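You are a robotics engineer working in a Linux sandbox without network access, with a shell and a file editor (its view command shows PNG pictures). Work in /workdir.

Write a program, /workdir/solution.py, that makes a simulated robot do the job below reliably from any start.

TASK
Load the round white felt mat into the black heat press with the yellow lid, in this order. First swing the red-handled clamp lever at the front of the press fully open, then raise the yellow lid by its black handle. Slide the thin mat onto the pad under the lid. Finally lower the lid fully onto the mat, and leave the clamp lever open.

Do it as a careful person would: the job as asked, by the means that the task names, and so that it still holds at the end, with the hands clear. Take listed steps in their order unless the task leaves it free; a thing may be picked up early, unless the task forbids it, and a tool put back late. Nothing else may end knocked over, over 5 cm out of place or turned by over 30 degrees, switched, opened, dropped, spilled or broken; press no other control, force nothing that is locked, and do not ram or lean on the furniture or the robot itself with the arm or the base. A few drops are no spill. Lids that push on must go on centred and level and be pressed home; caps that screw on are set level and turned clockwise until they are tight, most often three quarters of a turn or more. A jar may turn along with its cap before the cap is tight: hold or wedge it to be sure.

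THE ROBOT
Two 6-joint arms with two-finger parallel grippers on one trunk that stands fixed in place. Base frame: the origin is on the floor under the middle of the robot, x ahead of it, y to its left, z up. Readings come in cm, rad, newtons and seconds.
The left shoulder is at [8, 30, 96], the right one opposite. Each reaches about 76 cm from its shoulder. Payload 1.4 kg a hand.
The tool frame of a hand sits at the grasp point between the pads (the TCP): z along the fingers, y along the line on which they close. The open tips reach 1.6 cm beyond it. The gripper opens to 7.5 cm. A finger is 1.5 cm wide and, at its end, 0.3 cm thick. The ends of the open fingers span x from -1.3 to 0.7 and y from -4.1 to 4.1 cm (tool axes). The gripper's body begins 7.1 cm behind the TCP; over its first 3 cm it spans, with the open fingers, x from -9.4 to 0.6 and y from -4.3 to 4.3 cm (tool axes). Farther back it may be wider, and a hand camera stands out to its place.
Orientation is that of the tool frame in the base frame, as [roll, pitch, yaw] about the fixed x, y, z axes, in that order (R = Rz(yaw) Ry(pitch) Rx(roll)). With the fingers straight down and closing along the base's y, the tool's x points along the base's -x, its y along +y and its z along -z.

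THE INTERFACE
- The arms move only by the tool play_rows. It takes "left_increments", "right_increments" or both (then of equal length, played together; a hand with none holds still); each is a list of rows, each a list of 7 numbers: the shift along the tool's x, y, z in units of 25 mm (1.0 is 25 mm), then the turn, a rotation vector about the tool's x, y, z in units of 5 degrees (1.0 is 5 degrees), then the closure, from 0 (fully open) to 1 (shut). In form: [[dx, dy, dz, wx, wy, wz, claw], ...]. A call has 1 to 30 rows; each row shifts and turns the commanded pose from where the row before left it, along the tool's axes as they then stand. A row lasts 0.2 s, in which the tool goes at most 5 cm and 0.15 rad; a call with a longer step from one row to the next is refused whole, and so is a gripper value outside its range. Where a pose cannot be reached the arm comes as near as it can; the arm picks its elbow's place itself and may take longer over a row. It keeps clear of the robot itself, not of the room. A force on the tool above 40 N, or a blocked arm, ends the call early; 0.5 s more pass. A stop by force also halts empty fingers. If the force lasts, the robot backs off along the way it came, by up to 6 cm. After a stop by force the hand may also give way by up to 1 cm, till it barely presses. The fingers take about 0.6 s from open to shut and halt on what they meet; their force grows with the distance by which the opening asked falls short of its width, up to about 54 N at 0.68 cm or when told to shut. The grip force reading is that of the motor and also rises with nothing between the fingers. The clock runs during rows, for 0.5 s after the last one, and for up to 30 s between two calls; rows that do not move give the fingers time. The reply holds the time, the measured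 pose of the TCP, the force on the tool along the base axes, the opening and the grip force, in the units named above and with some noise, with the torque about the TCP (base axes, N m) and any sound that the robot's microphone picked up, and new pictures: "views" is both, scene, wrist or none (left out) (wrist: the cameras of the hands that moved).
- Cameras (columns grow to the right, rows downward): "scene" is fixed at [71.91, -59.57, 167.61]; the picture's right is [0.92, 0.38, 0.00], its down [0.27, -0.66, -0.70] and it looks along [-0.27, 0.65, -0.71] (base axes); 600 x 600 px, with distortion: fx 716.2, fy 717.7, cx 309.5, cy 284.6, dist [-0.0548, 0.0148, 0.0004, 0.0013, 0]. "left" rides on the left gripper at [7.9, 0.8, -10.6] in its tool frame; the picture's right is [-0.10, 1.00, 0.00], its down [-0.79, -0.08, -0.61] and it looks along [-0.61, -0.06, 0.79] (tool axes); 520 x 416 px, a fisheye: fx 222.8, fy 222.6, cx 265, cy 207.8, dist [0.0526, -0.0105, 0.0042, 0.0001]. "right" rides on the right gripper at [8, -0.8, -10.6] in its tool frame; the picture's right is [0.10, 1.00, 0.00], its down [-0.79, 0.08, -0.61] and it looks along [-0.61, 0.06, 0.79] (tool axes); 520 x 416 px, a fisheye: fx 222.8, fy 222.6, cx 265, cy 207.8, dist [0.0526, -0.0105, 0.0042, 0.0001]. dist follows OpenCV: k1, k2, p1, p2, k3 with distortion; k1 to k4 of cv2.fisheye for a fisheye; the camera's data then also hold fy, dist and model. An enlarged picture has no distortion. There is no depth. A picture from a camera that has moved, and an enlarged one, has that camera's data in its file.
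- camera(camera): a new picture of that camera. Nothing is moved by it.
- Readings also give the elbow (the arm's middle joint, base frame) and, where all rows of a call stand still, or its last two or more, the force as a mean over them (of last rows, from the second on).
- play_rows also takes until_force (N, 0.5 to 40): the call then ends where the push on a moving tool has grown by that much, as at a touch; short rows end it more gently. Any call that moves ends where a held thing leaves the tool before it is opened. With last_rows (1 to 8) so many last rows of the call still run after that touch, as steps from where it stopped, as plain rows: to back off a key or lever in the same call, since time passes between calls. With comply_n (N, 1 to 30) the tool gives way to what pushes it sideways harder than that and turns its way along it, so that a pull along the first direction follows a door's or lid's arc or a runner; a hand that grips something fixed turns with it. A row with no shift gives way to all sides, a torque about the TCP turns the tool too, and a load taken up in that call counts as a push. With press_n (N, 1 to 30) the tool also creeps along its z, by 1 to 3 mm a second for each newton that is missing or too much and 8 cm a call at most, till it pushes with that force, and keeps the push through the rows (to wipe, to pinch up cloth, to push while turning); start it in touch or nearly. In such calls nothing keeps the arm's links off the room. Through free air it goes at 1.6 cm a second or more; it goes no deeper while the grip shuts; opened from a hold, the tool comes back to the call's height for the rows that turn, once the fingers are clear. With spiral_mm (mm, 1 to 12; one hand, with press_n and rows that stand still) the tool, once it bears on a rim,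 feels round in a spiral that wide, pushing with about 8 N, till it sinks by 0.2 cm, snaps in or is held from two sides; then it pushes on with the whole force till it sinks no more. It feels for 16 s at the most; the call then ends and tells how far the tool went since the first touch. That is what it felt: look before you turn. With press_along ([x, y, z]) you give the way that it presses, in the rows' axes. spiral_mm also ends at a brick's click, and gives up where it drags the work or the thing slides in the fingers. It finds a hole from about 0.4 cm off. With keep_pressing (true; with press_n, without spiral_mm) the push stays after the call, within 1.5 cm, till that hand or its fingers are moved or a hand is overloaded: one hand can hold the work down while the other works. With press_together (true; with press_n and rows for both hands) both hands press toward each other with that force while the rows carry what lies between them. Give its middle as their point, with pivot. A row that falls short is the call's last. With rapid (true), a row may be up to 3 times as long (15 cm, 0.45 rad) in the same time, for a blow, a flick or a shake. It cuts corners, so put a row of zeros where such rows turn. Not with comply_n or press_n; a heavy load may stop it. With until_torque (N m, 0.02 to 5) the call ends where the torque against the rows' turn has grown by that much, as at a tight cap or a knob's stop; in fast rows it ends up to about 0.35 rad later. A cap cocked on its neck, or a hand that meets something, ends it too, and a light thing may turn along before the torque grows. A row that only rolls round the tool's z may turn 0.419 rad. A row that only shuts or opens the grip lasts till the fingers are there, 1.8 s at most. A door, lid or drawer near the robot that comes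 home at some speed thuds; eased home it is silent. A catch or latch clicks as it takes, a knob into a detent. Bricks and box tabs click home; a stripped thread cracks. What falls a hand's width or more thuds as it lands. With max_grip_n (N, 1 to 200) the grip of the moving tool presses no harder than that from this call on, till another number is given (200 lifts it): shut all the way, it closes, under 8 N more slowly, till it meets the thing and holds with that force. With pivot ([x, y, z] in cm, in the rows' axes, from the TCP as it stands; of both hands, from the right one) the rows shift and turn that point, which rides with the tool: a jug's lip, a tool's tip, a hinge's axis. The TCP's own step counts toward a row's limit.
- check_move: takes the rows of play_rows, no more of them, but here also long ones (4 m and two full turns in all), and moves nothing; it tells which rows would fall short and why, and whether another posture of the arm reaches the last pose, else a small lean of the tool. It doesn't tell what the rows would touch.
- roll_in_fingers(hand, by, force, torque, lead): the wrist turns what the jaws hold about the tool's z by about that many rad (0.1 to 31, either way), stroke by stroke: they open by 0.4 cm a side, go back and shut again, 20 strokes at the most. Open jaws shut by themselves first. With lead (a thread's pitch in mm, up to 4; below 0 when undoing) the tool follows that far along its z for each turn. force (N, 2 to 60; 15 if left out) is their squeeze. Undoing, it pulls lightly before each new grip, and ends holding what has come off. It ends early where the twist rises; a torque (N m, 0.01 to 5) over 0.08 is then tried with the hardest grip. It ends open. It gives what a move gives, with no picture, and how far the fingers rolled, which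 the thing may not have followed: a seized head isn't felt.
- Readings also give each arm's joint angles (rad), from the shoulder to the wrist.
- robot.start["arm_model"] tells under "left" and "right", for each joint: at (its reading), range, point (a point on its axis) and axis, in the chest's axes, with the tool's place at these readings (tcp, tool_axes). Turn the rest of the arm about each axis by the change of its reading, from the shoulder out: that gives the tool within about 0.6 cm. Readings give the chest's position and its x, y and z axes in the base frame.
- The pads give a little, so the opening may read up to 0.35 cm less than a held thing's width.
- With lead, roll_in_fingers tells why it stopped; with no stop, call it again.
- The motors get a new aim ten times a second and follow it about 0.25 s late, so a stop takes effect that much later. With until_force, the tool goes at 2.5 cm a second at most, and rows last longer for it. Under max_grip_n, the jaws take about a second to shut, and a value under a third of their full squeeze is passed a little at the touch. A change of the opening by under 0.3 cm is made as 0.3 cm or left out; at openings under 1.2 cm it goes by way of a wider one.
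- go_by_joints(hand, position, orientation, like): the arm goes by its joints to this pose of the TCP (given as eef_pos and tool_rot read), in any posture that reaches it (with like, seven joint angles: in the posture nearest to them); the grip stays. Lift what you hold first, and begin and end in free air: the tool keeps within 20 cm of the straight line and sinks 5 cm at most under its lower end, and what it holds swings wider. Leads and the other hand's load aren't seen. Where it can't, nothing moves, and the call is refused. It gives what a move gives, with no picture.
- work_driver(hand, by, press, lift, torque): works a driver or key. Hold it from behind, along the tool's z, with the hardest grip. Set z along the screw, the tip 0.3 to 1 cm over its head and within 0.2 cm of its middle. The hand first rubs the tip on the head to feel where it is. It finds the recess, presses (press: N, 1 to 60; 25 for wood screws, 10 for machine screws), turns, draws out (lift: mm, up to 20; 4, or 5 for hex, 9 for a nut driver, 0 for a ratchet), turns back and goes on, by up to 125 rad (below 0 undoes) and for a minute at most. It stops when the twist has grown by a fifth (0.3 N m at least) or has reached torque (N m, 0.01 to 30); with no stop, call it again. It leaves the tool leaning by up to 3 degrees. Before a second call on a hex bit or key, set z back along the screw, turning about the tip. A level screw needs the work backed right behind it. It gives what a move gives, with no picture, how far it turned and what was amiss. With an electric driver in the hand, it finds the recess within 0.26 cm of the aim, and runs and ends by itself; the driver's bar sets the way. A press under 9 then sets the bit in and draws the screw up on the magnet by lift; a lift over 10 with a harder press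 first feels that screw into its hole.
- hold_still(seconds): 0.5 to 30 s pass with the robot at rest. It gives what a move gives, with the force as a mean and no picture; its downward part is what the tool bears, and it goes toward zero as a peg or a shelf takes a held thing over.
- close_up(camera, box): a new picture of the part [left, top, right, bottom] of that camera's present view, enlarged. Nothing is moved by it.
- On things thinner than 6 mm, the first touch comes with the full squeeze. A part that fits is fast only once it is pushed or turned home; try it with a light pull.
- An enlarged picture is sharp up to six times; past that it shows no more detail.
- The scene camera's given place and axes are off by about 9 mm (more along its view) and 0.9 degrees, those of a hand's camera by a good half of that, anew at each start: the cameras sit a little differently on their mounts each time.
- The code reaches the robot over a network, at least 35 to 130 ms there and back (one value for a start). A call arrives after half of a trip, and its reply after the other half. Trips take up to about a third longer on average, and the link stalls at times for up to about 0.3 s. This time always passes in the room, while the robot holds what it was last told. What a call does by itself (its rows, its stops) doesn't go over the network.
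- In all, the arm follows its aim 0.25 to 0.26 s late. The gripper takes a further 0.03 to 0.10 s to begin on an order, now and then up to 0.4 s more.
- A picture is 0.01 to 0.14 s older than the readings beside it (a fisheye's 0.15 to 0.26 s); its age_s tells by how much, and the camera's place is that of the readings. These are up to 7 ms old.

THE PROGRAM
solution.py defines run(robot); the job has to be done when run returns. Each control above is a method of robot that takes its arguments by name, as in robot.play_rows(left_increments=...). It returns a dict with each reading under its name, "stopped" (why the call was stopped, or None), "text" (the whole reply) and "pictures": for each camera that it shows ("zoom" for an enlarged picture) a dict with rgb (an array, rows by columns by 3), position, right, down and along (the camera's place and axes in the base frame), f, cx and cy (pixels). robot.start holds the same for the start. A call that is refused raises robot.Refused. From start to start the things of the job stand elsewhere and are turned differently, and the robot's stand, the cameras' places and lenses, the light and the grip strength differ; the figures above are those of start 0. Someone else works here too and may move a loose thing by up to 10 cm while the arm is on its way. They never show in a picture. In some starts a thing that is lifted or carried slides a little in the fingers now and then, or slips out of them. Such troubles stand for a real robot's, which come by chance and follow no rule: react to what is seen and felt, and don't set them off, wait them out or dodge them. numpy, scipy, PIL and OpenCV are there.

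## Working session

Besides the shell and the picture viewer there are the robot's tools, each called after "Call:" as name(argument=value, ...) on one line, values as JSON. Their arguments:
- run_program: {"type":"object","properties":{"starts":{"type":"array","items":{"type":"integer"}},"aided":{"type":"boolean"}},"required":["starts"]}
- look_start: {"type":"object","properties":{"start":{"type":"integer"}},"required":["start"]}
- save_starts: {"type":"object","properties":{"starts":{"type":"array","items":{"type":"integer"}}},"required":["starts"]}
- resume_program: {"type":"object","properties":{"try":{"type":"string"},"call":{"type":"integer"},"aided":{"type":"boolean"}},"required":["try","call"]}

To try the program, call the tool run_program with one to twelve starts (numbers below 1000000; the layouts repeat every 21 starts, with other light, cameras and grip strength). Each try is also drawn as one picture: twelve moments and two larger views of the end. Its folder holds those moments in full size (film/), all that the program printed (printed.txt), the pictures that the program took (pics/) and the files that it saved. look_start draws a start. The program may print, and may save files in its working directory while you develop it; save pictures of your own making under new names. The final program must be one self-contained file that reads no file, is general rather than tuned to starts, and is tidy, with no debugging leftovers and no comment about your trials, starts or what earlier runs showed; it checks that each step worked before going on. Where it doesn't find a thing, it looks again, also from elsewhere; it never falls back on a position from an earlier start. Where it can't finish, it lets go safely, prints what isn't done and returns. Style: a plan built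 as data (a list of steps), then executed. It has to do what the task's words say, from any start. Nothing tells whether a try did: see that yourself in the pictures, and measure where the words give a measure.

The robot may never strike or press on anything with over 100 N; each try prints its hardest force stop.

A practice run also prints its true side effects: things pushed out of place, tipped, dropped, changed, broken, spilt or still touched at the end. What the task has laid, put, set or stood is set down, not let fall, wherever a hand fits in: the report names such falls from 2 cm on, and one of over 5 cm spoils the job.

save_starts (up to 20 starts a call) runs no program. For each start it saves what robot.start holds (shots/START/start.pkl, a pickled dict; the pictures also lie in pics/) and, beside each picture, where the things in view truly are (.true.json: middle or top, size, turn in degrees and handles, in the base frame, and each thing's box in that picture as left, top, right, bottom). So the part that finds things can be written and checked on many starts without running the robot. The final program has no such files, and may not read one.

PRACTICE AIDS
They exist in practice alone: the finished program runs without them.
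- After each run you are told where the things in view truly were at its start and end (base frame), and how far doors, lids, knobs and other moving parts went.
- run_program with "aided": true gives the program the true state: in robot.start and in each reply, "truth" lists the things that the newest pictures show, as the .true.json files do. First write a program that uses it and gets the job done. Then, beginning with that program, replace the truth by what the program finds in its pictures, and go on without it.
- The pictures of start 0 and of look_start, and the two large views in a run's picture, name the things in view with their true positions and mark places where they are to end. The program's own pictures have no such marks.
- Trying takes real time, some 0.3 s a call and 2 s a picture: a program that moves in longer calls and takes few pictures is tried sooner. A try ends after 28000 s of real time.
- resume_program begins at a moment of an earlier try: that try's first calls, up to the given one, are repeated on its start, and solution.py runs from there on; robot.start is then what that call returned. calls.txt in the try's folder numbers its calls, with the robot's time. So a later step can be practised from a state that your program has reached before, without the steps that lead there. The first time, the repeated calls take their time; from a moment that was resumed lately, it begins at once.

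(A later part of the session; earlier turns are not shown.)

```bash
cd /workdir && cat src/p1.py src/p6.py && cat dev/w5.py dev/w6.py dev/t4.py
```

```text
"""Load the round felt mat into the heat press.

The job is the list PLAN at the end of this file; every step acts and is then checked.

Lengths are in cm, angles in degrees unless said otherwise.  All planning is done in the press
frame: its origin lies on the table under the middle of the pad, x points to the back of the
press, y to the left of someone who faces it, z up.  A pose is a pair (position, rotation matrix).
"""
import contextlib
import copy
import itertools
from collections import Counter, namedtuple

import cv2
import numpy as np
from scipy.ndimage import gaussian_filter1d, map_coordinates
from scipy.spatial.transform import Rotation

X, Y, Z = np.eye(3)


class Trouble(Exception):
    """A step cannot go on as it was meant to."""


# ---------------------------------------------------------------- geometry

def length(v):
    return np.linalg.norm(v, axis=-1)


def unit(v):
    return np.asarray(v, float) / (length(v)[..., None] + 1e-12)


def rotation(vector):
    return Rotation.from_rotvec(vector).as_matrix()


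def rotation_vector(matrix):
    return Rotation.from_matrix(matrix).as_rotvec()


def about(axis, degrees):
    return rotation(np.multiply.outer(np.radians(degrees), axis))


def orthonormal(matrix):
    u, _, v = np.linalg.svd(matrix)
    return u @ v


def heading(azimuth, pitch, roll):
    """Tool rotation with the fingers along an azimuth and pitched down; at no roll the camera is below."""
    return about(Z, azimuth) @ about(Y, 90 + pitch) @ about(Z, roll)


def swung(pose, pivot, degrees):
    """The pose carried round an axis along y through the pivot."""
    turn = about(Y, degrees)
    return pivot + turn @ (pose[0] - pivot), turn @ pose[1]


def shifted(pose, shift):
    return pose[0] + shift, pose[1]


def backed(pose, distance):
    return shifted(pose, -distance * pose[1][:, 2])


def placing(point, turn, place):
    """The pose with this rotation that puts a point of the tool frame at a place."""
    return place - turn @ point, turn


def glide(start, goal, count, point=np.zeros(3)):
    """Poses from one to the other, with a point of the tool frame going straight."""
    first, last = (pose[0] + pose[1] @ point for pose in (start, goal))
    spin = rotation_vector(goal[1] @ start[1].T)
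    return [placing(point, rotation(spin * part) @ start[1], first + (last - first) * part)
            for part in np.linspace(0, 1, count + 1)[1:]]


def grid(*axes):
    return np.array(list(itertools.product(*axes)), float)


def circle(radius, count):
    angles = np.linspace(0, 2 * np.pi, count, endpoint=False)
    return radius * np.column_stack([np.cos(angles), np.sin(angles), np.zeros(count)])


class Box:
    """A box with rounded edges, turned about an axis along y."""

    def __init__(self, name, low, high, radius=0.0, colour=None, group=None, pivot=(0, 0, 0), turn=0.0):
        low, high = np.array(low, float), np.array(high, float)
        self.name, self.radius, self.colour, self.group = name, radius, colour, group
        self.centre, self.axes = swung(((low + high) / 2, np.eye(3)), np.array(pivot, float), turn)
        self.half = np.maximum((high - low) / 2 - radius, 0)

    def distance(self, points):
        over = np.abs((points - self.centre) @ self.axes) - self.half
        return length(np.maximum(over, 0)) + np.minimum(over.max(-1), 0) - self.radius

    def depth(self, eye, rays):
        """How far each ray goes till it meets the box."""
        start, way = (eye - self.centre) @ self.axes, rays @ self.axes + 1e-9
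        walls = np.sign(way) * (self.half + self.radius)
        near, far = ((-walls - start) / way).max(1), ((walls - start) / way).min(1)
        depth = np.where((near < far) & (near > 0), near, np.inf)
        hit = np.flatnonzero(np.isfinite(depth))
        if self.radius > 0.2:
            along = near[hit, None] + (far - near)[hit, None] * np.linspace(0, 1, 24) ** 2
            inside = self.distance(eye + along[..., None] * rays[hit, None]) < 0.01
            depth[hit] = np.where(inside, along, np.inf).min(1)
        return depth

    def rims(self, eye):
        """Points that may lie on the outline as seen from the eye, with tangents and outward normals."""
        points, tangents = [], []
        for axis in np.flatnonzero(self.half > 0.1):
            half = np.roll(self.half, -axis)
            count = max(1, int(2 * half[0]))
            along = ((2 * np.arange(count) + 1) / count - 1) * half[0]
            points.append(np.roll(grid(along, {-half[1], half[1]}, {-half[2], half[2]}), axis, axis=1))
            tangents.append(np.tile(self.axes[:, axis], (len(points[-1]), 1)))
        points, tangents = np.vstack(points * 2) @ self.axes.T + self.centre, np.vstack(tangents * 2)
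        normals = unit(np.cross(points - eye, tangents)) * np.repeat([1, -1], len(points) // 2)[:, None]
        return points + self.radius * normals, tangents, normals


# ---------------------------------------------------------------- the press and the mat

HINGE = np.array([14.0, 0.0, 12.0])
LEVER_PIVOT = np.array([-12.8, 0.0, 7.0])
LEVER_LEAN = 11.6                               # of the shut lever, from upright
LEVER_TRAVEL = 65.0
LID_TRAVEL = 65.0
PAD_TOP, PAD_HALF = 7.2, 10.5
BASE_TOP, BASE_HALF = 6.0, 12.5
HANDLE_X, HANDLE_HALF = -8.0, 7.0               # the two uprights of the lid's handle
MAT_RADIUS, MAT_THICKNESS = 8.7, 0.3
TABLE_THICKNESS = 3.0


def press_parts(lid, lever):
    on_lid = dict(group="lid", pivot=HINGE, turn=lid)
    on_lever = dict(group="lever", pivot=LEVER_PIVOT, turn=-LEVER_LEAN - lever)
    return [
        Box("base", [-14, -BASE_HALF, 0.2], [20, BASE_HALF, BASE_TOP], 0.5, "dark"),
        Box("controls", [-16.3, -10.5, 2], [-13, -3, 5]),
        Box("hinge", [14.5, -5.95, 5], [19.5, 5.95, 15.8], 0.3, "dark"),
        Box("pad", [-PAD_HALF, -PAD_HALF, BASE_TOP], [PAD_HALF, PAD_HALF, PAD_TOP], 0.1, "red"),
        Box("plate", [-10.5, -10.5, 7.5], [10.5, 10.5, 8.3], 0.1, "dark", **on_lid),
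        Box("lid", [-10.93, -10.93, 8.22], [10.93, 10.93, 11.2], 0.95, "yellow", **on_lid),
        Box("label", [-4.25, -4, 11.2], [-0.75, 4, 11.25], 0.0, "pale", **on_lid),
        Box("beam", [1.6, -2.4, 10.5], [14.7, 2.4, 12.65], 0.15, "dark", **on_lid),
        Box("tongue", [-14.7, -1.3, 8.6], [-10, 1.3, 10.8], 0.1, **on_lid),
        Box("handle", [-8.98, -7.98, 16.22], [-7.02, 7.98, 18.18], 0.98, "dark", **on_lid),
        Box("handle", [-8.95, 6.05, 10], [-7.05, 7.95, 18.15], 0.95, "dark", **on_lid),
        Box("handle", [-8.95, -7.95, 10], [-7.05, -6.05, 18.15], 0.95, "dark", **on_lid),
        Box("bail", LEVER_PIVOT + [-0.5, -2.2, 0], LEVER_PIVOT + [0.5, 2.2, 5], 0.3, **on_lever),
        Box("lever", LEVER_PIVOT + [-0.5, -0.5, 0], LEVER_PIVOT + [0.5, 0.5, 9], 0.5, **on_lever),
        Box("lever", LEVER_PIVOT + [-0.95, -0.95, 8.2], LEVER_PIVOT + [0.95, 0.95, 14.15], 0.75, "red", **on_lever),
    ]


def lever_point(lever, radius):
    return swung((LEVER_PIVOT + radius * Z, np.eye(3)), LEVER_PIVOT, -LEVER_LEAN - lever)[0]



# ---------------------------------------------------------------- the plan

# A step acts until its check passes, `tries` times at most.  After each act the checks go on from
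# the step that lies `back` places earlier, so that a mat that has moved or slipped is fetched anew.
Step = namedtuple("Step", "name act check tries back")

PLAN = [
    Step("find the press and the table's edge", Job.locate_press, Job.press_is_located, 2, 0),
    Step("open the clamp lever", Job.open_lever, Job.lever_is_open, 4, 0),
    Step("raise the lid", Job.raise_lid, Job.lid_is_up, 8, 0),
    Step("draw the mat to the table's edge", Job.draw_mat_to_edge, lambda job: job.mat_has_come(AT_EDGE), 12, 0),
    Step("take the mat", Job.take_mat, lambda job: job.mat_has_come(IN_HAND), 8, 1),
    Step("lay the mat on the pad", Job.lay_mat_on_pad, lambda job: job.mat_has_come(ON_PAD), 6, 2),
    Step("slide the mat to the middle of the pad", Job.centre_mat, lambda job: job.mat_has_come(IN_PLACE), 9, 3),
    Step("lower the lid", Job.lower_lid, Job.lid_is_down, 6, 0),
    Step("take the hands away", Job.fold_arms, Job.arms_are_folded, 3, 0),
]


def attempt(job, action):
    """The action's result; after trouble the hand is made safe and the result is False."""
    troubles = (Trouble, job.robot.Refused)
    try:
        return action(job)
    except troubles as trouble:
        print(f"trouble: {trouble}")
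        with contextlib.suppress(*troubles):
            job.recover()
        return False


def execute(job, plan):
    """Work through the plan; returns the steps that are left undone."""
    tries, index = Counter(), 0
    while index < len(plan):
        step = plan[index]
        if attempt(job, step.check):
            index += 1
        elif tries[step.name] == step.tries:
            break
        else:
            print(step.name)
            tries[step.name] += 1
            attempt(job, step.act)
            job.stage = None
            index -= step.back
    return plan[index:]


def run(robot):
    job = Job(robot)
    undone = execute(job, PLAN)
    if undone:
        attempt(job, Job.put_mat_back)
        attempt(job, Job.fold_arms)
        print("not done:", "; ".join(step.name for step in undone))
    else:
        print("done: the mat lies on the pad, the lid is down and the clamp lever is open")
from t4 import *
exec(open('/workdir/src/p5.py').read())
mat=np.array([-18.0,24,0.3]); side=1
# finger surface samples (inner face), tool frame, y from inner face
def finger_pts():
    P=[]
    for z in np.arange(1.6,-4.1,-0.4):
        x0=np.interp(z,[-4.64,1.23,1.6],[-4.74,-0.84,-0.3]); th=np.interp(z,[-5.44,-1.47,1.68],[2.0,0.63,0.25])
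        for x in np.linspace(x0,0.7,6):
            for y in (0,th): P.append([x,y,z])
    return np.array(P)
FP=finger_pts()
def disc_dist(p):
    r=length(p[:,:2]-mat[:2])-MAT_RADIUS; h=np.abs(p[:,2]-0.15)-0.15
    return np.hypot(np.maximum(r,0),np.maximum(h,0))+np.minimum(np.maximum(r,h),0)
table=Box('t',[-21.9,-100,-3],[100,100,0])
for pitch,turn in ((40,0),(40,10),(46,0),(40,20)):
    hand = heading(side * (turn - 50), pitch, -110 * side); s=np.sign(hand[2,1])
    pinch = placing(np.array([0, 1.25 * s, 1.6]), hand, mat - about(Z, side * (turn - 20)) @ X * (MAT_RADIUS - PINCH_DEPTH))
    before = shifted(backed(pinch, 3), 2 * Z)
    print('pitch',pitch,'turn',turn,'pinch',pinch[0],'y',hand[:,1]*s,'x',hand[:,0])
    for pose in [before]+glide(before,pinch,6):
        o=[]
        for sg in(-s,s):
            p=pose[0]+((FP+[0,PINCH_GAP/2,0])*[1,sg,1])@hand.T; tip=pose[0]+hand@[0,sg*PINCH_GAP/2,1.6]
            o.append('tip %s r %.1f disc %.2f table %.2f'%(tip,length((tip-mat)[:2])-MAT_RADIUS,disc_dist(p).min(),table.distance(p).min()))
        print('   ',*o,sep=' | ')
    if turn==10: break
from t4 import *
exec(open('/workdir/src/p5.py').read())
mat=np.array([-18.0,24,0.3]); side=1
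table=Box('table',[-21.9,-100,-3],[100,100,0])
for s in (0,1,12,15):
    c=cell(s,Job); c.lid=55; c.lever=65
    for arm in c.arms:
      for pitch,turn in ((40,0),(40,10),(40,20),(46,0),(46,10)):
        hand = heading(side * (turn - 50), pitch, -110 * side); sg=np.sign(hand[2,1])
        inward=about(Z, side * (turn - 20)) @ X
        pinch = placing(np.array([0, 1.25 * sg, 1.6]), hand, mat - inward * (MAT_RADIUS - PINCH_DEPTH))
        out=[]
        for d in (0,3,4):
            before=shifted(pinch,-d*inward+0.6*Z); P=[shifted(before,7*Z),before]
            j,sl=arm.solve(P); out.append('d%d slack %s room %s'%(d,sl,c.room(arm,j,PINCH_GAP,['table'],table)))
        if sl.max()>0 and pitch==40: print(s,arm.side[0],pitch,turn,*out,sep=' ')
c=cell(15,Job); c.lever=65; arm=c.arms[0]
for org,tw in (((52,-53,80),(0,0,0)),((51.5,-54.1,81),(-1.9,3.4,-1.6))):
  arm.origin=np.array(org,float); arm.twist=rotation(np.radians(tw))
  for g in HANDLE_GRIPS[:15]:
    j,sl=arm.solve([g,backed(g,5)]); aims=arm.pushing([g],*c.lid_push([g],58))
    z=g[1][:,2]
    print(round(np.degrees(np.arctan2(z[1],z[0]))),round(np.degrees(-np.arcsin(z[2]))),j[0],sl,arm.chain.slack(aims),c.room(arm,j[:1],HANDLE_GAP,['handle']),c.room(arm,j[1:],HANDLE_GAP))
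import sys,time
from base import load,press_frame
exec(''.join(open(f'/workdir/src/p{i}.py').read() for i in(1,2,3,4)))
np.set_printoptions(precision=2,suppress=True,linewidth=200)
class Fake:
    Refused=KeyError
    def __init__(s,d): s.start=d
    def go_by_joints(s,**k): raise KeyError
def cell(s,cls=None):
    d,T=load(s); c=(cls or Cell)(Fake(d)); o,F=press_frame(T)
    for a in c.arms: a.origin,a.axes=o,F
    c.frame=(o,F); c.edges=[(-21.9,0)]; c.T=T
    return c
if __name__=='__main__':
  for s in(0,1,12,9):
    c=cell(s)
    for a in c.arms:
        p=a.chain.forward(REST[None])[0][0]
        t=time.time(); r=c.route(a,REST,7.5)
        print(s,a.side,p,(p-a.origin)@a.axes,c.room(a,np.array([a.joints,REST]),7.5),len(r),round(time.time()-t,2),[round(c.rate(a,[P],7.5),1) for P in LOOKOUTS])
```

```bash
cd /workdir && cat src/p3.py src/p4.py
```

```text
# ---------------------------------------------------------------- the arms

FULL_GAP = 7.5
STIFFNESS = np.array([80.0, 80.0, 80.0, 17.0, 17.0, 14.0])          # of the joints, in N m / rad
REST = np.array([0.0, -0.65, 2.2, 1.0, np.pi / 2, 0.0])             # joint angles of a folded arm
JOINT_MARGIN = 0.06                                                 # rad kept from the ends of their ranges
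CHASSIS = (Box("chassis", [-8, -42.5, 80], [16, 42.5, 86]), Box("chassis", [-7, -7, 0], [7, 7, 81], 7),
           Box("chassis", [1.5, -34.5, 82], [10.5, -25.5, 101], 4.5), Box("chassis", [1.5, 25.5, 82], [10.5, 34.5, 101], 4.5))

# Balls (x, y, z, radius) in the tool frame that fill a finger, y from its inner face, and the rest of the hand.
FINGER = np.array([[x, radius, z, radius] for z, radius, xs in (
    (1.3, 0.2, (0.45, -0.6)), (0.0, 0.25, (0.45, -1.4)), (-1.5, 0.3, (0.45, -2.3)), (-3.2, 0.6, (0.3, -3.2)),
    (-5.2, 1.0, (0.0, -2.4, -4.7)), (-6.6, 1.0, (0.0, -4.3, -8.4))) for x in xs])
HAND = np.array([[x, y, -8.6, 1.6] for x in (-7.9, -4.4, -0.9) for y in (-2.8, 0, 2.8)]
                + [[-4.35, 0, z, 3.1] for z in (-11.5, -14.5, -17.0)]
                + [[1, 0, -13.3, 0.9], [3, 0, -12.7, 0.9], [5.3, 0, -12.0, 0.9], [8.4, 0, -11.0, 2.0]])
FINGERS = 2 * len(FINGER)


class Chain:
    """The kinematics of one arm in the base frame, for many postures at once."""

    def __init__(self, start, side):
        model, chest, axes = start["arm_model"][side], start["chest position"], np.array(start["chest axes"])
        self.used = np.flatnonzero(length(np.array(model["axis"])) > 0.5)
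        self.at, self.ranges = np.array(model["at"])[self.used], np.array(model["range"])[self.used]
        self.points = np.array(model["point"])[self.used] @ axes + chest
        self.axes = unit(np.array(model["axis"])[self.used] @ axes)
        self.tool = np.array(model["tcp"]) @ axes + chest, orthonormal((np.array(model["tool_axes"]) @ axes).T)
        centre = self.points[5] + self.axes[5] * ((self.points[4] - self.points[5]) @ self.axes[5])
        self.wrist = (centre - self.tool[0]) @ self.tool[1]
        self.links = length(np.diff(np.vstack([self.points[1:4], centre]), axis=0))
        self.signs = np.sign([self.axes[0, 2], 1, 1, 1, -self.axes[4] @ self.tool[1][:, 0]])
        self.zero = self.at[:5] - self.signs * self.angles(self.tool[0][None], self.tool[1][None])[0]

    def forward(self, joints):
        """Tool positions and rotations, and the points and axes of the joints."""
        turn, shift, points, axes = np.tile(np.eye(3), (len(joints), 1, 1)), np.zeros((len(joints), 3)), [], []
        for point, axis, angle in zip(self.points, self.axes, (joints - self.at).T):
            points.append(turn @ point + shift)
            axes.append(turn @ axis)
            turn = turn @ rotation(np.outer(angle, axis))
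            shift = points[-1] - turn @ point
        return turn @ self.tool[0] + shift, turn @ self.tool[1], np.stack(points, 1), np.stack(axes, 1)

    def angles(self, positions, turns):
        """The swing, the three angles in the arm's plane and the wrist's bend out of it."""
        upper, fore, last = self.links
        wrist, fingers = positions + turns @ self.wrist - self.points[0], turns[:, :, 2]
        ahead = unit(wrist * [1, 1, 0])
        dip = np.arctan2((fingers * ahead).sum(1), fingers[:, 2]) % (2 * np.pi)
        shoulder = self.points[1] - self.points[0]
        out = length(wrist[:, :2]) - length(shoulder[:2]) - last * np.sin(dip)
        up = wrist[:, 2] - shoulder[2] - last * np.cos(dip)
        elbow = np.arccos(np.clip((out ** 2 + up ** 2 - upper ** 2 - fore ** 2) / (2 * upper * fore), -1, 1))
        lean = np.arctan2(out, up) - np.arctan2(fore * np.sin(elbow), upper + fore * np.cos(elbow))
        return np.column_stack([np.arctan2(ahead[:, 1], ahead[:, 0]), lean, elbow, dip - lean - elbow,
                                np.arcsin(np.clip((fingers * np.cross(Z, ahead)).sum(1), -1, 1))])

    def inverse(self, positions, turns):
        """Joint angles for the poses, and how far (rad) each is from the limits; below 0 it is out of reach."""
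        joints = np.column_stack([self.zero + self.signs * self.angles(positions, turns), np.zeros(len(positions))])
        _, reached, _, axes = self.forward(joints)
        joints[:, 5] = (rotation_vector(turns @ reached.transpose(0, 2, 1)) * axes[:, 5]).sum(1)
        missed = length(self.forward(joints)[0] - positions) > 0.4
        return joints, np.where(missed, -1, self.slack(joints))

    def slack(self, joints):
        """How far the joints are from their ends, from a stretched elbow and from a folded wrist."""
        low = np.maximum(self.ranges[:, 0], [-9, -9, self.zero[2] + 0.2, -9, self.zero[4] - 1.33, -9])
        high = np.minimum(self.ranges[:, 1], [9, 9, 9, 9, self.zero[4] + 1.33, 9])
        return np.minimum(joints - low, high - joints).min(-1)

    def loaded(self, joints, forces, torques):
        """The joint aims at which the soft arm stands in these postures while it exerts forces and torques."""
        positions, _, points, axes = self.forward(joints)
        moments = np.cross((positions[:, None] - points) / 100, forces[..., None, :]) + torques[..., None, :]
        return joints + (axes * moments).sum(-1) / STIFFNESS

    def balls(self, joints, gap, twist):
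        """Centres and radii of balls that fill the fingers, the hand and the arm."""
        positions, turns, points, _ = self.forward(joints)
        finger = FINGER + [0, gap / 2, 0, 0]
        hand = np.vstack([finger, finger * [1, -1, 1, 1], HAND])
        wrist = positions + turns @ self.wrist
        links = [wrist + 4.7 * unit(points[:, 4] - wrist), (points[:, 3] + points[:, 4]) / 2]
        links += [points[:, 3] + (points[:, 2] - points[:, 3]) * part for part in np.linspace(0, 1, 6)]
        links += [(points[:, 1] + 2 * points[:, 2]) / 3]
        centres = np.concatenate([positions[:, None] + hand[:, :3] @ (turns @ twist).transpose(0, 2, 1),
                                  np.stack(links, 1)], 1)
        return centres, np.append(hand[:, 3], np.full(len(links), 3.7))


def stacked(poses):
    return np.array([pose[0] for pose in poses]), np.array([pose[1] for pose in poses])


class Arm:
    """One arm with its camera.  Poses are true ones in the press frame; `aim` and `read` are the robot's own.

    The readings are off by a shift and by a twist of the tool.  Each look at the press measures both:
    `origin` is where the readings put the press.
    """

    def __init__(self, robot, side):
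        self.robot, self.side, self.chain = robot, side, Chain(robot.start, side)
        self.take(robot.start)
        self.aim, self.asked_gap = self.read, FULL_GAP
        self.origin, self.axes, self.twist = np.zeros(3), np.eye(3), np.eye(3)
        self.mount, self.mount_fit = None, -1.0
        self.calibrate(View(robot.start["pictures"][side]))
        self.halt(robot.start)

    def take(self, reply):
        side = self.side
        self.read = np.array(reply[side + "_eef_pos"]), Rotation.from_euler("xyz", reply[side + "_tool_rot"]).as_matrix()
        self.joints = np.array(reply[side + "_joint angles"])[self.chain.used]
        self.gap = reply[side + "_finger_gap"]

    def halt(self, reply):
        """Make the pose in this reply the robot's aim, so that later rows start from a known place."""
        self.take(reply)
        self.aim = self.read
        position, orientation, like = (reply[f"{self.side}_{key}"] for key in ("eef_pos", "tool_rot", "joint angles"))
        with contextlib.suppress(self.robot.Refused):
            self.take(self.robot.go_by_joints(hand=self.side, position=position, orientation=orientation, like=like))

    @property
    def pose(self):
        return (self.read[0] - self.origin) @ self.axes, self.axes.T @ self.read[1] @ self.twist

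    @property
    def folded(self):
        return np.abs(self.joints - REST).max() < 0.2

    def to_base(self, pose):
        return self.origin + pose[0] @ self.axes.T, self.axes @ pose[1] @ self.twist.T

    def solve(self, poses):
        return self.chain.inverse(*self.to_base(stacked(poses)))

    def balls(self, joints, gap):
        """The arm's balls in the press frame and in the base frame, and their radii."""
        centres, radii = self.chain.balls(joints, gap, self.twist)
        return (centres - self.origin) @ self.axes, centres, radii

    # -- the camera

    def calibrate(self, view):
        mount, fit = fit_mount(view.within(*self.read), self.gap)
        if fit > self.mount_fit:
            self.mount, self.mount_fit = (mount.eye, mount.axes), fit

    def view(self):
        """A new picture of the hand's camera, placed in the press frame by the readings."""
        reply = self.robot.camera(camera=self.side)
        view = View(reply["pictures"][self.side])
        if self.gap > FULL_GAP - 0.1:
            self.calibrate(view)
        return self.mounted(view)

    def mounted(self, view):
        view, (position, turn) = view.placed(*self.mount), self.pose
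        finger = np.vstack([corners for corners, _ in FINGER_OUTLINES]) + self.gap / 2 * Y
        for outline in (finger, finger * [1, -1, 1], HAND_OUTLINE):
            view.hide(outline)
        return view.placed(position + turn @ view.eye, turn @ view.axes)

    def relocate(self, view):
        """Learn the errors of the readings from a view that has been fitted to the press."""
        turn = view.axes @ self.mount[1].T
        self.origin = self.read[0] - self.axes @ (view.eye - turn @ self.mount[0])
        self.twist = self.read[1].T @ self.axes @ turn

    # -- moving

    def play(self, aims, gap=None, step=3.0, **options):
        """Send the aim through poses in the base frame; False if the robot stopped on the way."""
        self.asked_gap = self.asked_gap if gap is None else gap
        closure = float(np.clip(1 - self.asked_gap / FULL_GAP, 0, 1))
        rows, (position, turn) = [], self.aim
        for goal in aims:
            way, spin = goal[0] - position, rotation_vector(turn.T @ goal[1])
            count = max(1, int(np.ceil(max(length(way) / step, length(spin) / min(0.12, step / 20)))))
            for _ in range(count):
                rows.append([*map(float, np.append(way @ turn / 2.5, np.degrees(spin) / 5) / count), closure])
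                position, turn = position + way / count, turn @ rotation(spin / count)
        self.aim = position, turn
        for first in range(0, len(rows), 30):
            reply = self.robot.play_rows(**{self.side + "_increments": rows[first:first + 30]}, **options)
            if reply["stopped"] or "out of reach" in reply["text"]:
                self.halt(reply)
                return False
            self.take(reply)
        return True

    def play_joints(self, joints, **options):
        return self.play(list(zip(*self.chain.forward(joints)[:2])), **options)

    def fingers(self, gap, force=200):
        self.play([self.aim], gap, max_grip_n=force)

    def relax(self):
        """Bring the aim back to where the hand is, so that it stops pushing."""
        self.play([self.read])

    def move(self, *poses, step=1.5, gap=None):
        """Go through nearby poses in straight lines, keeping the present allowance for the arm's sag."""
        sag = np.clip(self.aim[0] - self.read[0], [-0.7, -0.7, 0.0], 0.7)
        if not self.play([shifted(self.to_base(pose), sag) for pose in poses], gap, step):
            raise Trouble(f"the {self.side} arm met something")

    def settle(self, pose, rounds=4, within=0.15):
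        goal = self.to_base(pose)
        for _ in range(rounds):
            way, spin = goal[0] - self.read[0], rotation_vector(goal[1] @ self.read[1].T)
            if length(way) < within and length(spin) < within / 7:
                break
            if length(way) > 3 or length(goal[0] - self.aim[0]) > 3:
                raise Trouble(f"the {self.side} hand did not get to its place")
            if not self.play([(self.aim[0] + way, rotation(spin) @ self.aim[1])]):
                raise Trouble(f"the {self.side} arm met something")

    def go(self, *poses, **options):
        self.move(*poses, **options)
        self.settle(poses[-1])

    def pushing(self, poses, forces, torques=np.zeros(3)):
        """Joint aims for passing through the poses while the hand exerts these forces (N) and torques (N m)."""
        aims = self.chain.loaded(self.solve(poses)[0], np.asarray(forces) @ self.axes.T, torques @ self.axes.T)
        return np.clip(aims, *(self.chain.ranges + [0.01, -0.01]).T)


# ---------------------------------------------------------------- looking and getting about

JOINT_REACH = np.array([45.0, 40.0, 30.0, 20.0, 15.0, 8.0])         # about how far each joint swings the hand, cm / rad
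TRAVEL_ROOM, TRAVEL_SLACK = 3.5, 0.25                               # cm from things and rad from the joints' limits
LOOKOUTS = [(np.array(place, float), heading(azimuth, pitch, 0)) for place, azimuth, pitch in (
    ((-28, 4, 30), -10, 45), ((-24, 20, 26), -25, 50), ((-26, -12, 30), 10, 45), ((-18, 32, 24), -40, 55))]
TABLE = Box("table", [-100, -100, -10], [100, 100, 0])
# The table beside and behind the press is left to the other things that stand there.
KEEP_OUT = [Box("others", [8, 16.5, -10], [80, 44, 40], 8), Box("others", [8, -44, -10], [80, -16.5, 40], 8),
            Box("others", [-12, 40, -10], [80, 80, 3.5]), Box("others", [-12, -80, -10], [80, -40, 3.5])]


def apart(posture, other):
    return length((posture - other) * JOINT_REACH)


def between(start, goal):
    return np.linspace(start, goal, int(apart(start, goal) / 2.5) + 2)[1:]


class Cell:
    """The robot at the press: what is known of both, and safe ways from one pose to another."""

    def __init__(self, robot):
        self.robot, self.arms = robot, [Arm(robot, side) for side in ("right", "left")]
        self.frame = None
        self.lid = self.lever = 0.0
        self.chance = np.random.default_rng(0)

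    def scene(self):
        return View(self.robot.camera(camera="scene")["pictures"]["scene"])

    def sight(self, view, swing, measure):
        """Fit a view to the press; None if it does not fit.  With `measure` the lid and the lever are fitted too."""
        play = 4 if measure else 0.3
        seen, loose = (fit_press(view, self.lid, self.lever, swing, play, doubt) for doubt in (0.4, 2.0))
        seen = loose if loose.fit > seen.fit + 0.04 else seen
        if measure and seen.lid_fit < 0.5:
            others = [fit_press(view, lid, self.lever, swing, play) for lid in np.linspace(0, LID_TRAVEL, 9)]
            seen = max([seen] + [other for other in others if other.lid_fit > 0.55], key=lambda other: other.fit)
        if measure and self.lever > 0 and seen.lever_fit < 0.3:
            others = [fit_press(seen.view, seen.lid, lever, 0, play, 0.4) for lever in np.linspace(0, LEVER_TRAVEL, 9)]
            seen = max([seen] + [other for other in others if other.lever_fit > 0.5], key=lambda other: other.lever_fit)
        return seen if seen.fit > 0.47 and length(seen.view.eye - view.eye) < 6 else None

    def survey(self, measure=False):
        return self.sight(self.scene().within(*self.frame), 2, measure)

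    def look(self, arm, measure=False):
        seen = self.sight(arm.view(), 9, measure)
        if seen and not measure:
            arm.relocate(seen.view)
        return seen

    def sightings(self, measure=False):
        """Fitted views of the press, first from where the cameras are and then from other places."""
        looks = [lambda: self.look(self.arm, measure), lambda: self.survey(measure)]
        for pose in [None] + LOOKOUTS:
            if pose is not None:
                if self.rate(self.arm, [pose], self.arm.gap) < 1:
                    continue
                self.travel(self.arm, pose)
            yield from filter(None, (look() for look in (looks[::-1] if measure else looks)))

    def room(self, arm, joints, gap, touch=(), table=TABLE, parts=None):
        """The clearance of each posture.  The fingers may touch the parts named in `touch`."""
        centres, in_base, radii = arm.balls(joints, gap)
        rooms = [(box.distance(in_base) - radii).min(1) for box in CHASSIS]
        for box in (parts or press_parts(self.lid, self.lever)) + KEEP_OUT + [table]:
            first = FINGERS if box.name in touch else 0
            rooms.append((box.distance(centres[:, first:]) - radii[first:]).min(1))
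        for other in self.arms:
            if other is not arm:
                _, theirs, sizes = other.balls(REST[None], FULL_GAP)
                rooms.append((length(in_base[:, :, None] - theirs[0, FINGERS - 1:]) - radii[:, None]
                              - sizes[FINGERS - 1:]).min((1, 2)))
        return np.min(rooms, 0)

    def rate(self, arm, poses, gap, **options):
        """How well the arm can pass through the poses, by clearance and joint limits; below 0 it cannot."""
        joints, slack = arm.solve(poses)
        if slack.min() < JOINT_MARGIN:
            return -10.0
        return min(self.room(arm, joints, gap, **options).min() - 0.3, 10 * slack.min(), 3)

    def choose(self, ways, gap, **options):
        """The arm and the list of poses, out of the given ones, that leave the most room; earlier ones are preferred."""
        rated = [(self.rate(arm, poses, gap, **options), arm, poses) for arm in self.arms for poses in ways]
        rated = [(min(rate, 2) - 0.5 * (arm is not self.arm), arm, poses) for rate, arm, poses in rated if rate > 0]
        if not rated:
            raise Trouble("no hand can get there")
        return max(rated, key=lambda entry: entry[0])[1:]

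    def route(self, arm, goal, gap):
        """Postures that lead to the goal clear of everything, found by growing a tree from either end.

        Near the ends the clearance and the distance from the joints' limits may be as small as they are there.
        """
        ends = np.array([arm.joints, goal])
        end_room, end_slack = self.room(arm, ends, gap), arm.chain.slack(ends)

        def free_part(start, aim):
            path = between(start, aim)
            away = apart(path[:, None], ends)
            free = self.room(arm, path, gap) > np.minimum((end_room - 0.4 + 0.1 * away).min(1), TRAVEL_ROOM)
            free &= arm.chain.slack(path) > np.minimum((end_slack - 0.03 + 0.003 * away).min(1), TRAVEL_SLACK)
            return path[:np.append(free, False).argmin()], free.all()

        def grow(tree, aim, steps=None):
            branch = min(tree, key=lambda branch: apart(branch[-1], aim))
            part, arrived = free_part(branch[-1], aim)
            tree.append(branch + list(part[:steps]))
            return arrived

        def shortened(path):
            corners, done = [path[0]], 0
            while done < len(path) - 1:
                done = next((i for i in range(len(path) - 1, done + 1, -3) if free_part(path[done], path[i])[1]), done + 1)
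                corners.append(path[done])
            return [corners[0], *np.vstack([between(a, b) for a, b in zip(corners, corners[1:])])]

        trees = [[[end]] for end in ends]
        for ours, theirs in [trees, trees[::-1]] * 300:
            if grow(theirs, ours[-1][-1]):
                path = trees[0][-1] + trees[1][-1][-2::-1]
                return np.array(shortened(shortened(path[::-1])[::-1])[1:])
            aim = ends[0] + (goal - ends[0]) * self.chance.random() + self.chance.normal(0, 0.4, 6)
            grow(theirs, np.clip(aim, *(arm.chain.ranges + [TRAVEL_SLACK, -TRAVEL_SLACK]).T), 6)
        raise Trouble(f"the {arm.side} arm finds no free way")

    def swing(self, arm, joints, gap=None):
        gap = arm.asked_gap if gap is None else gap
        if not arm.play_joints(self.route(arm, joints, max(gap, arm.gap)), gap=gap, step=4.0):
            raise Trouble(f"the {arm.side} arm was stopped on its way")

    def park(self, arm):
        if not arm.folded:
            self.swing(arm, REST, FULL_GAP)

    def travel(self, arm, pose, gap=None):
        """Take the hand to a pose in free air, with the other arm out of the way."""
        if arm is not self.arm:
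            self.park(self.arm)
            self.arm = arm
        joints, slack = arm.solve([pose])
        if slack[0] < 0:
            raise Trouble(f"the {arm.side} arm cannot reach its place")
        self.swing(arm, joints[0], gap)

    def approach(self, arm, pose, gap):
        """Travel to a pose and put the hand there exactly, by a look at the press; returns what it saw."""
        self.travel(arm, pose, gap)
        for _ in range(2):
            seen = self.look(arm)
            close = length(arm.pose[0] - pose[0]) < 1.5
            arm.go(pose)
            if seen and close:
                break
        return seen.view if seen else arm.view()
```

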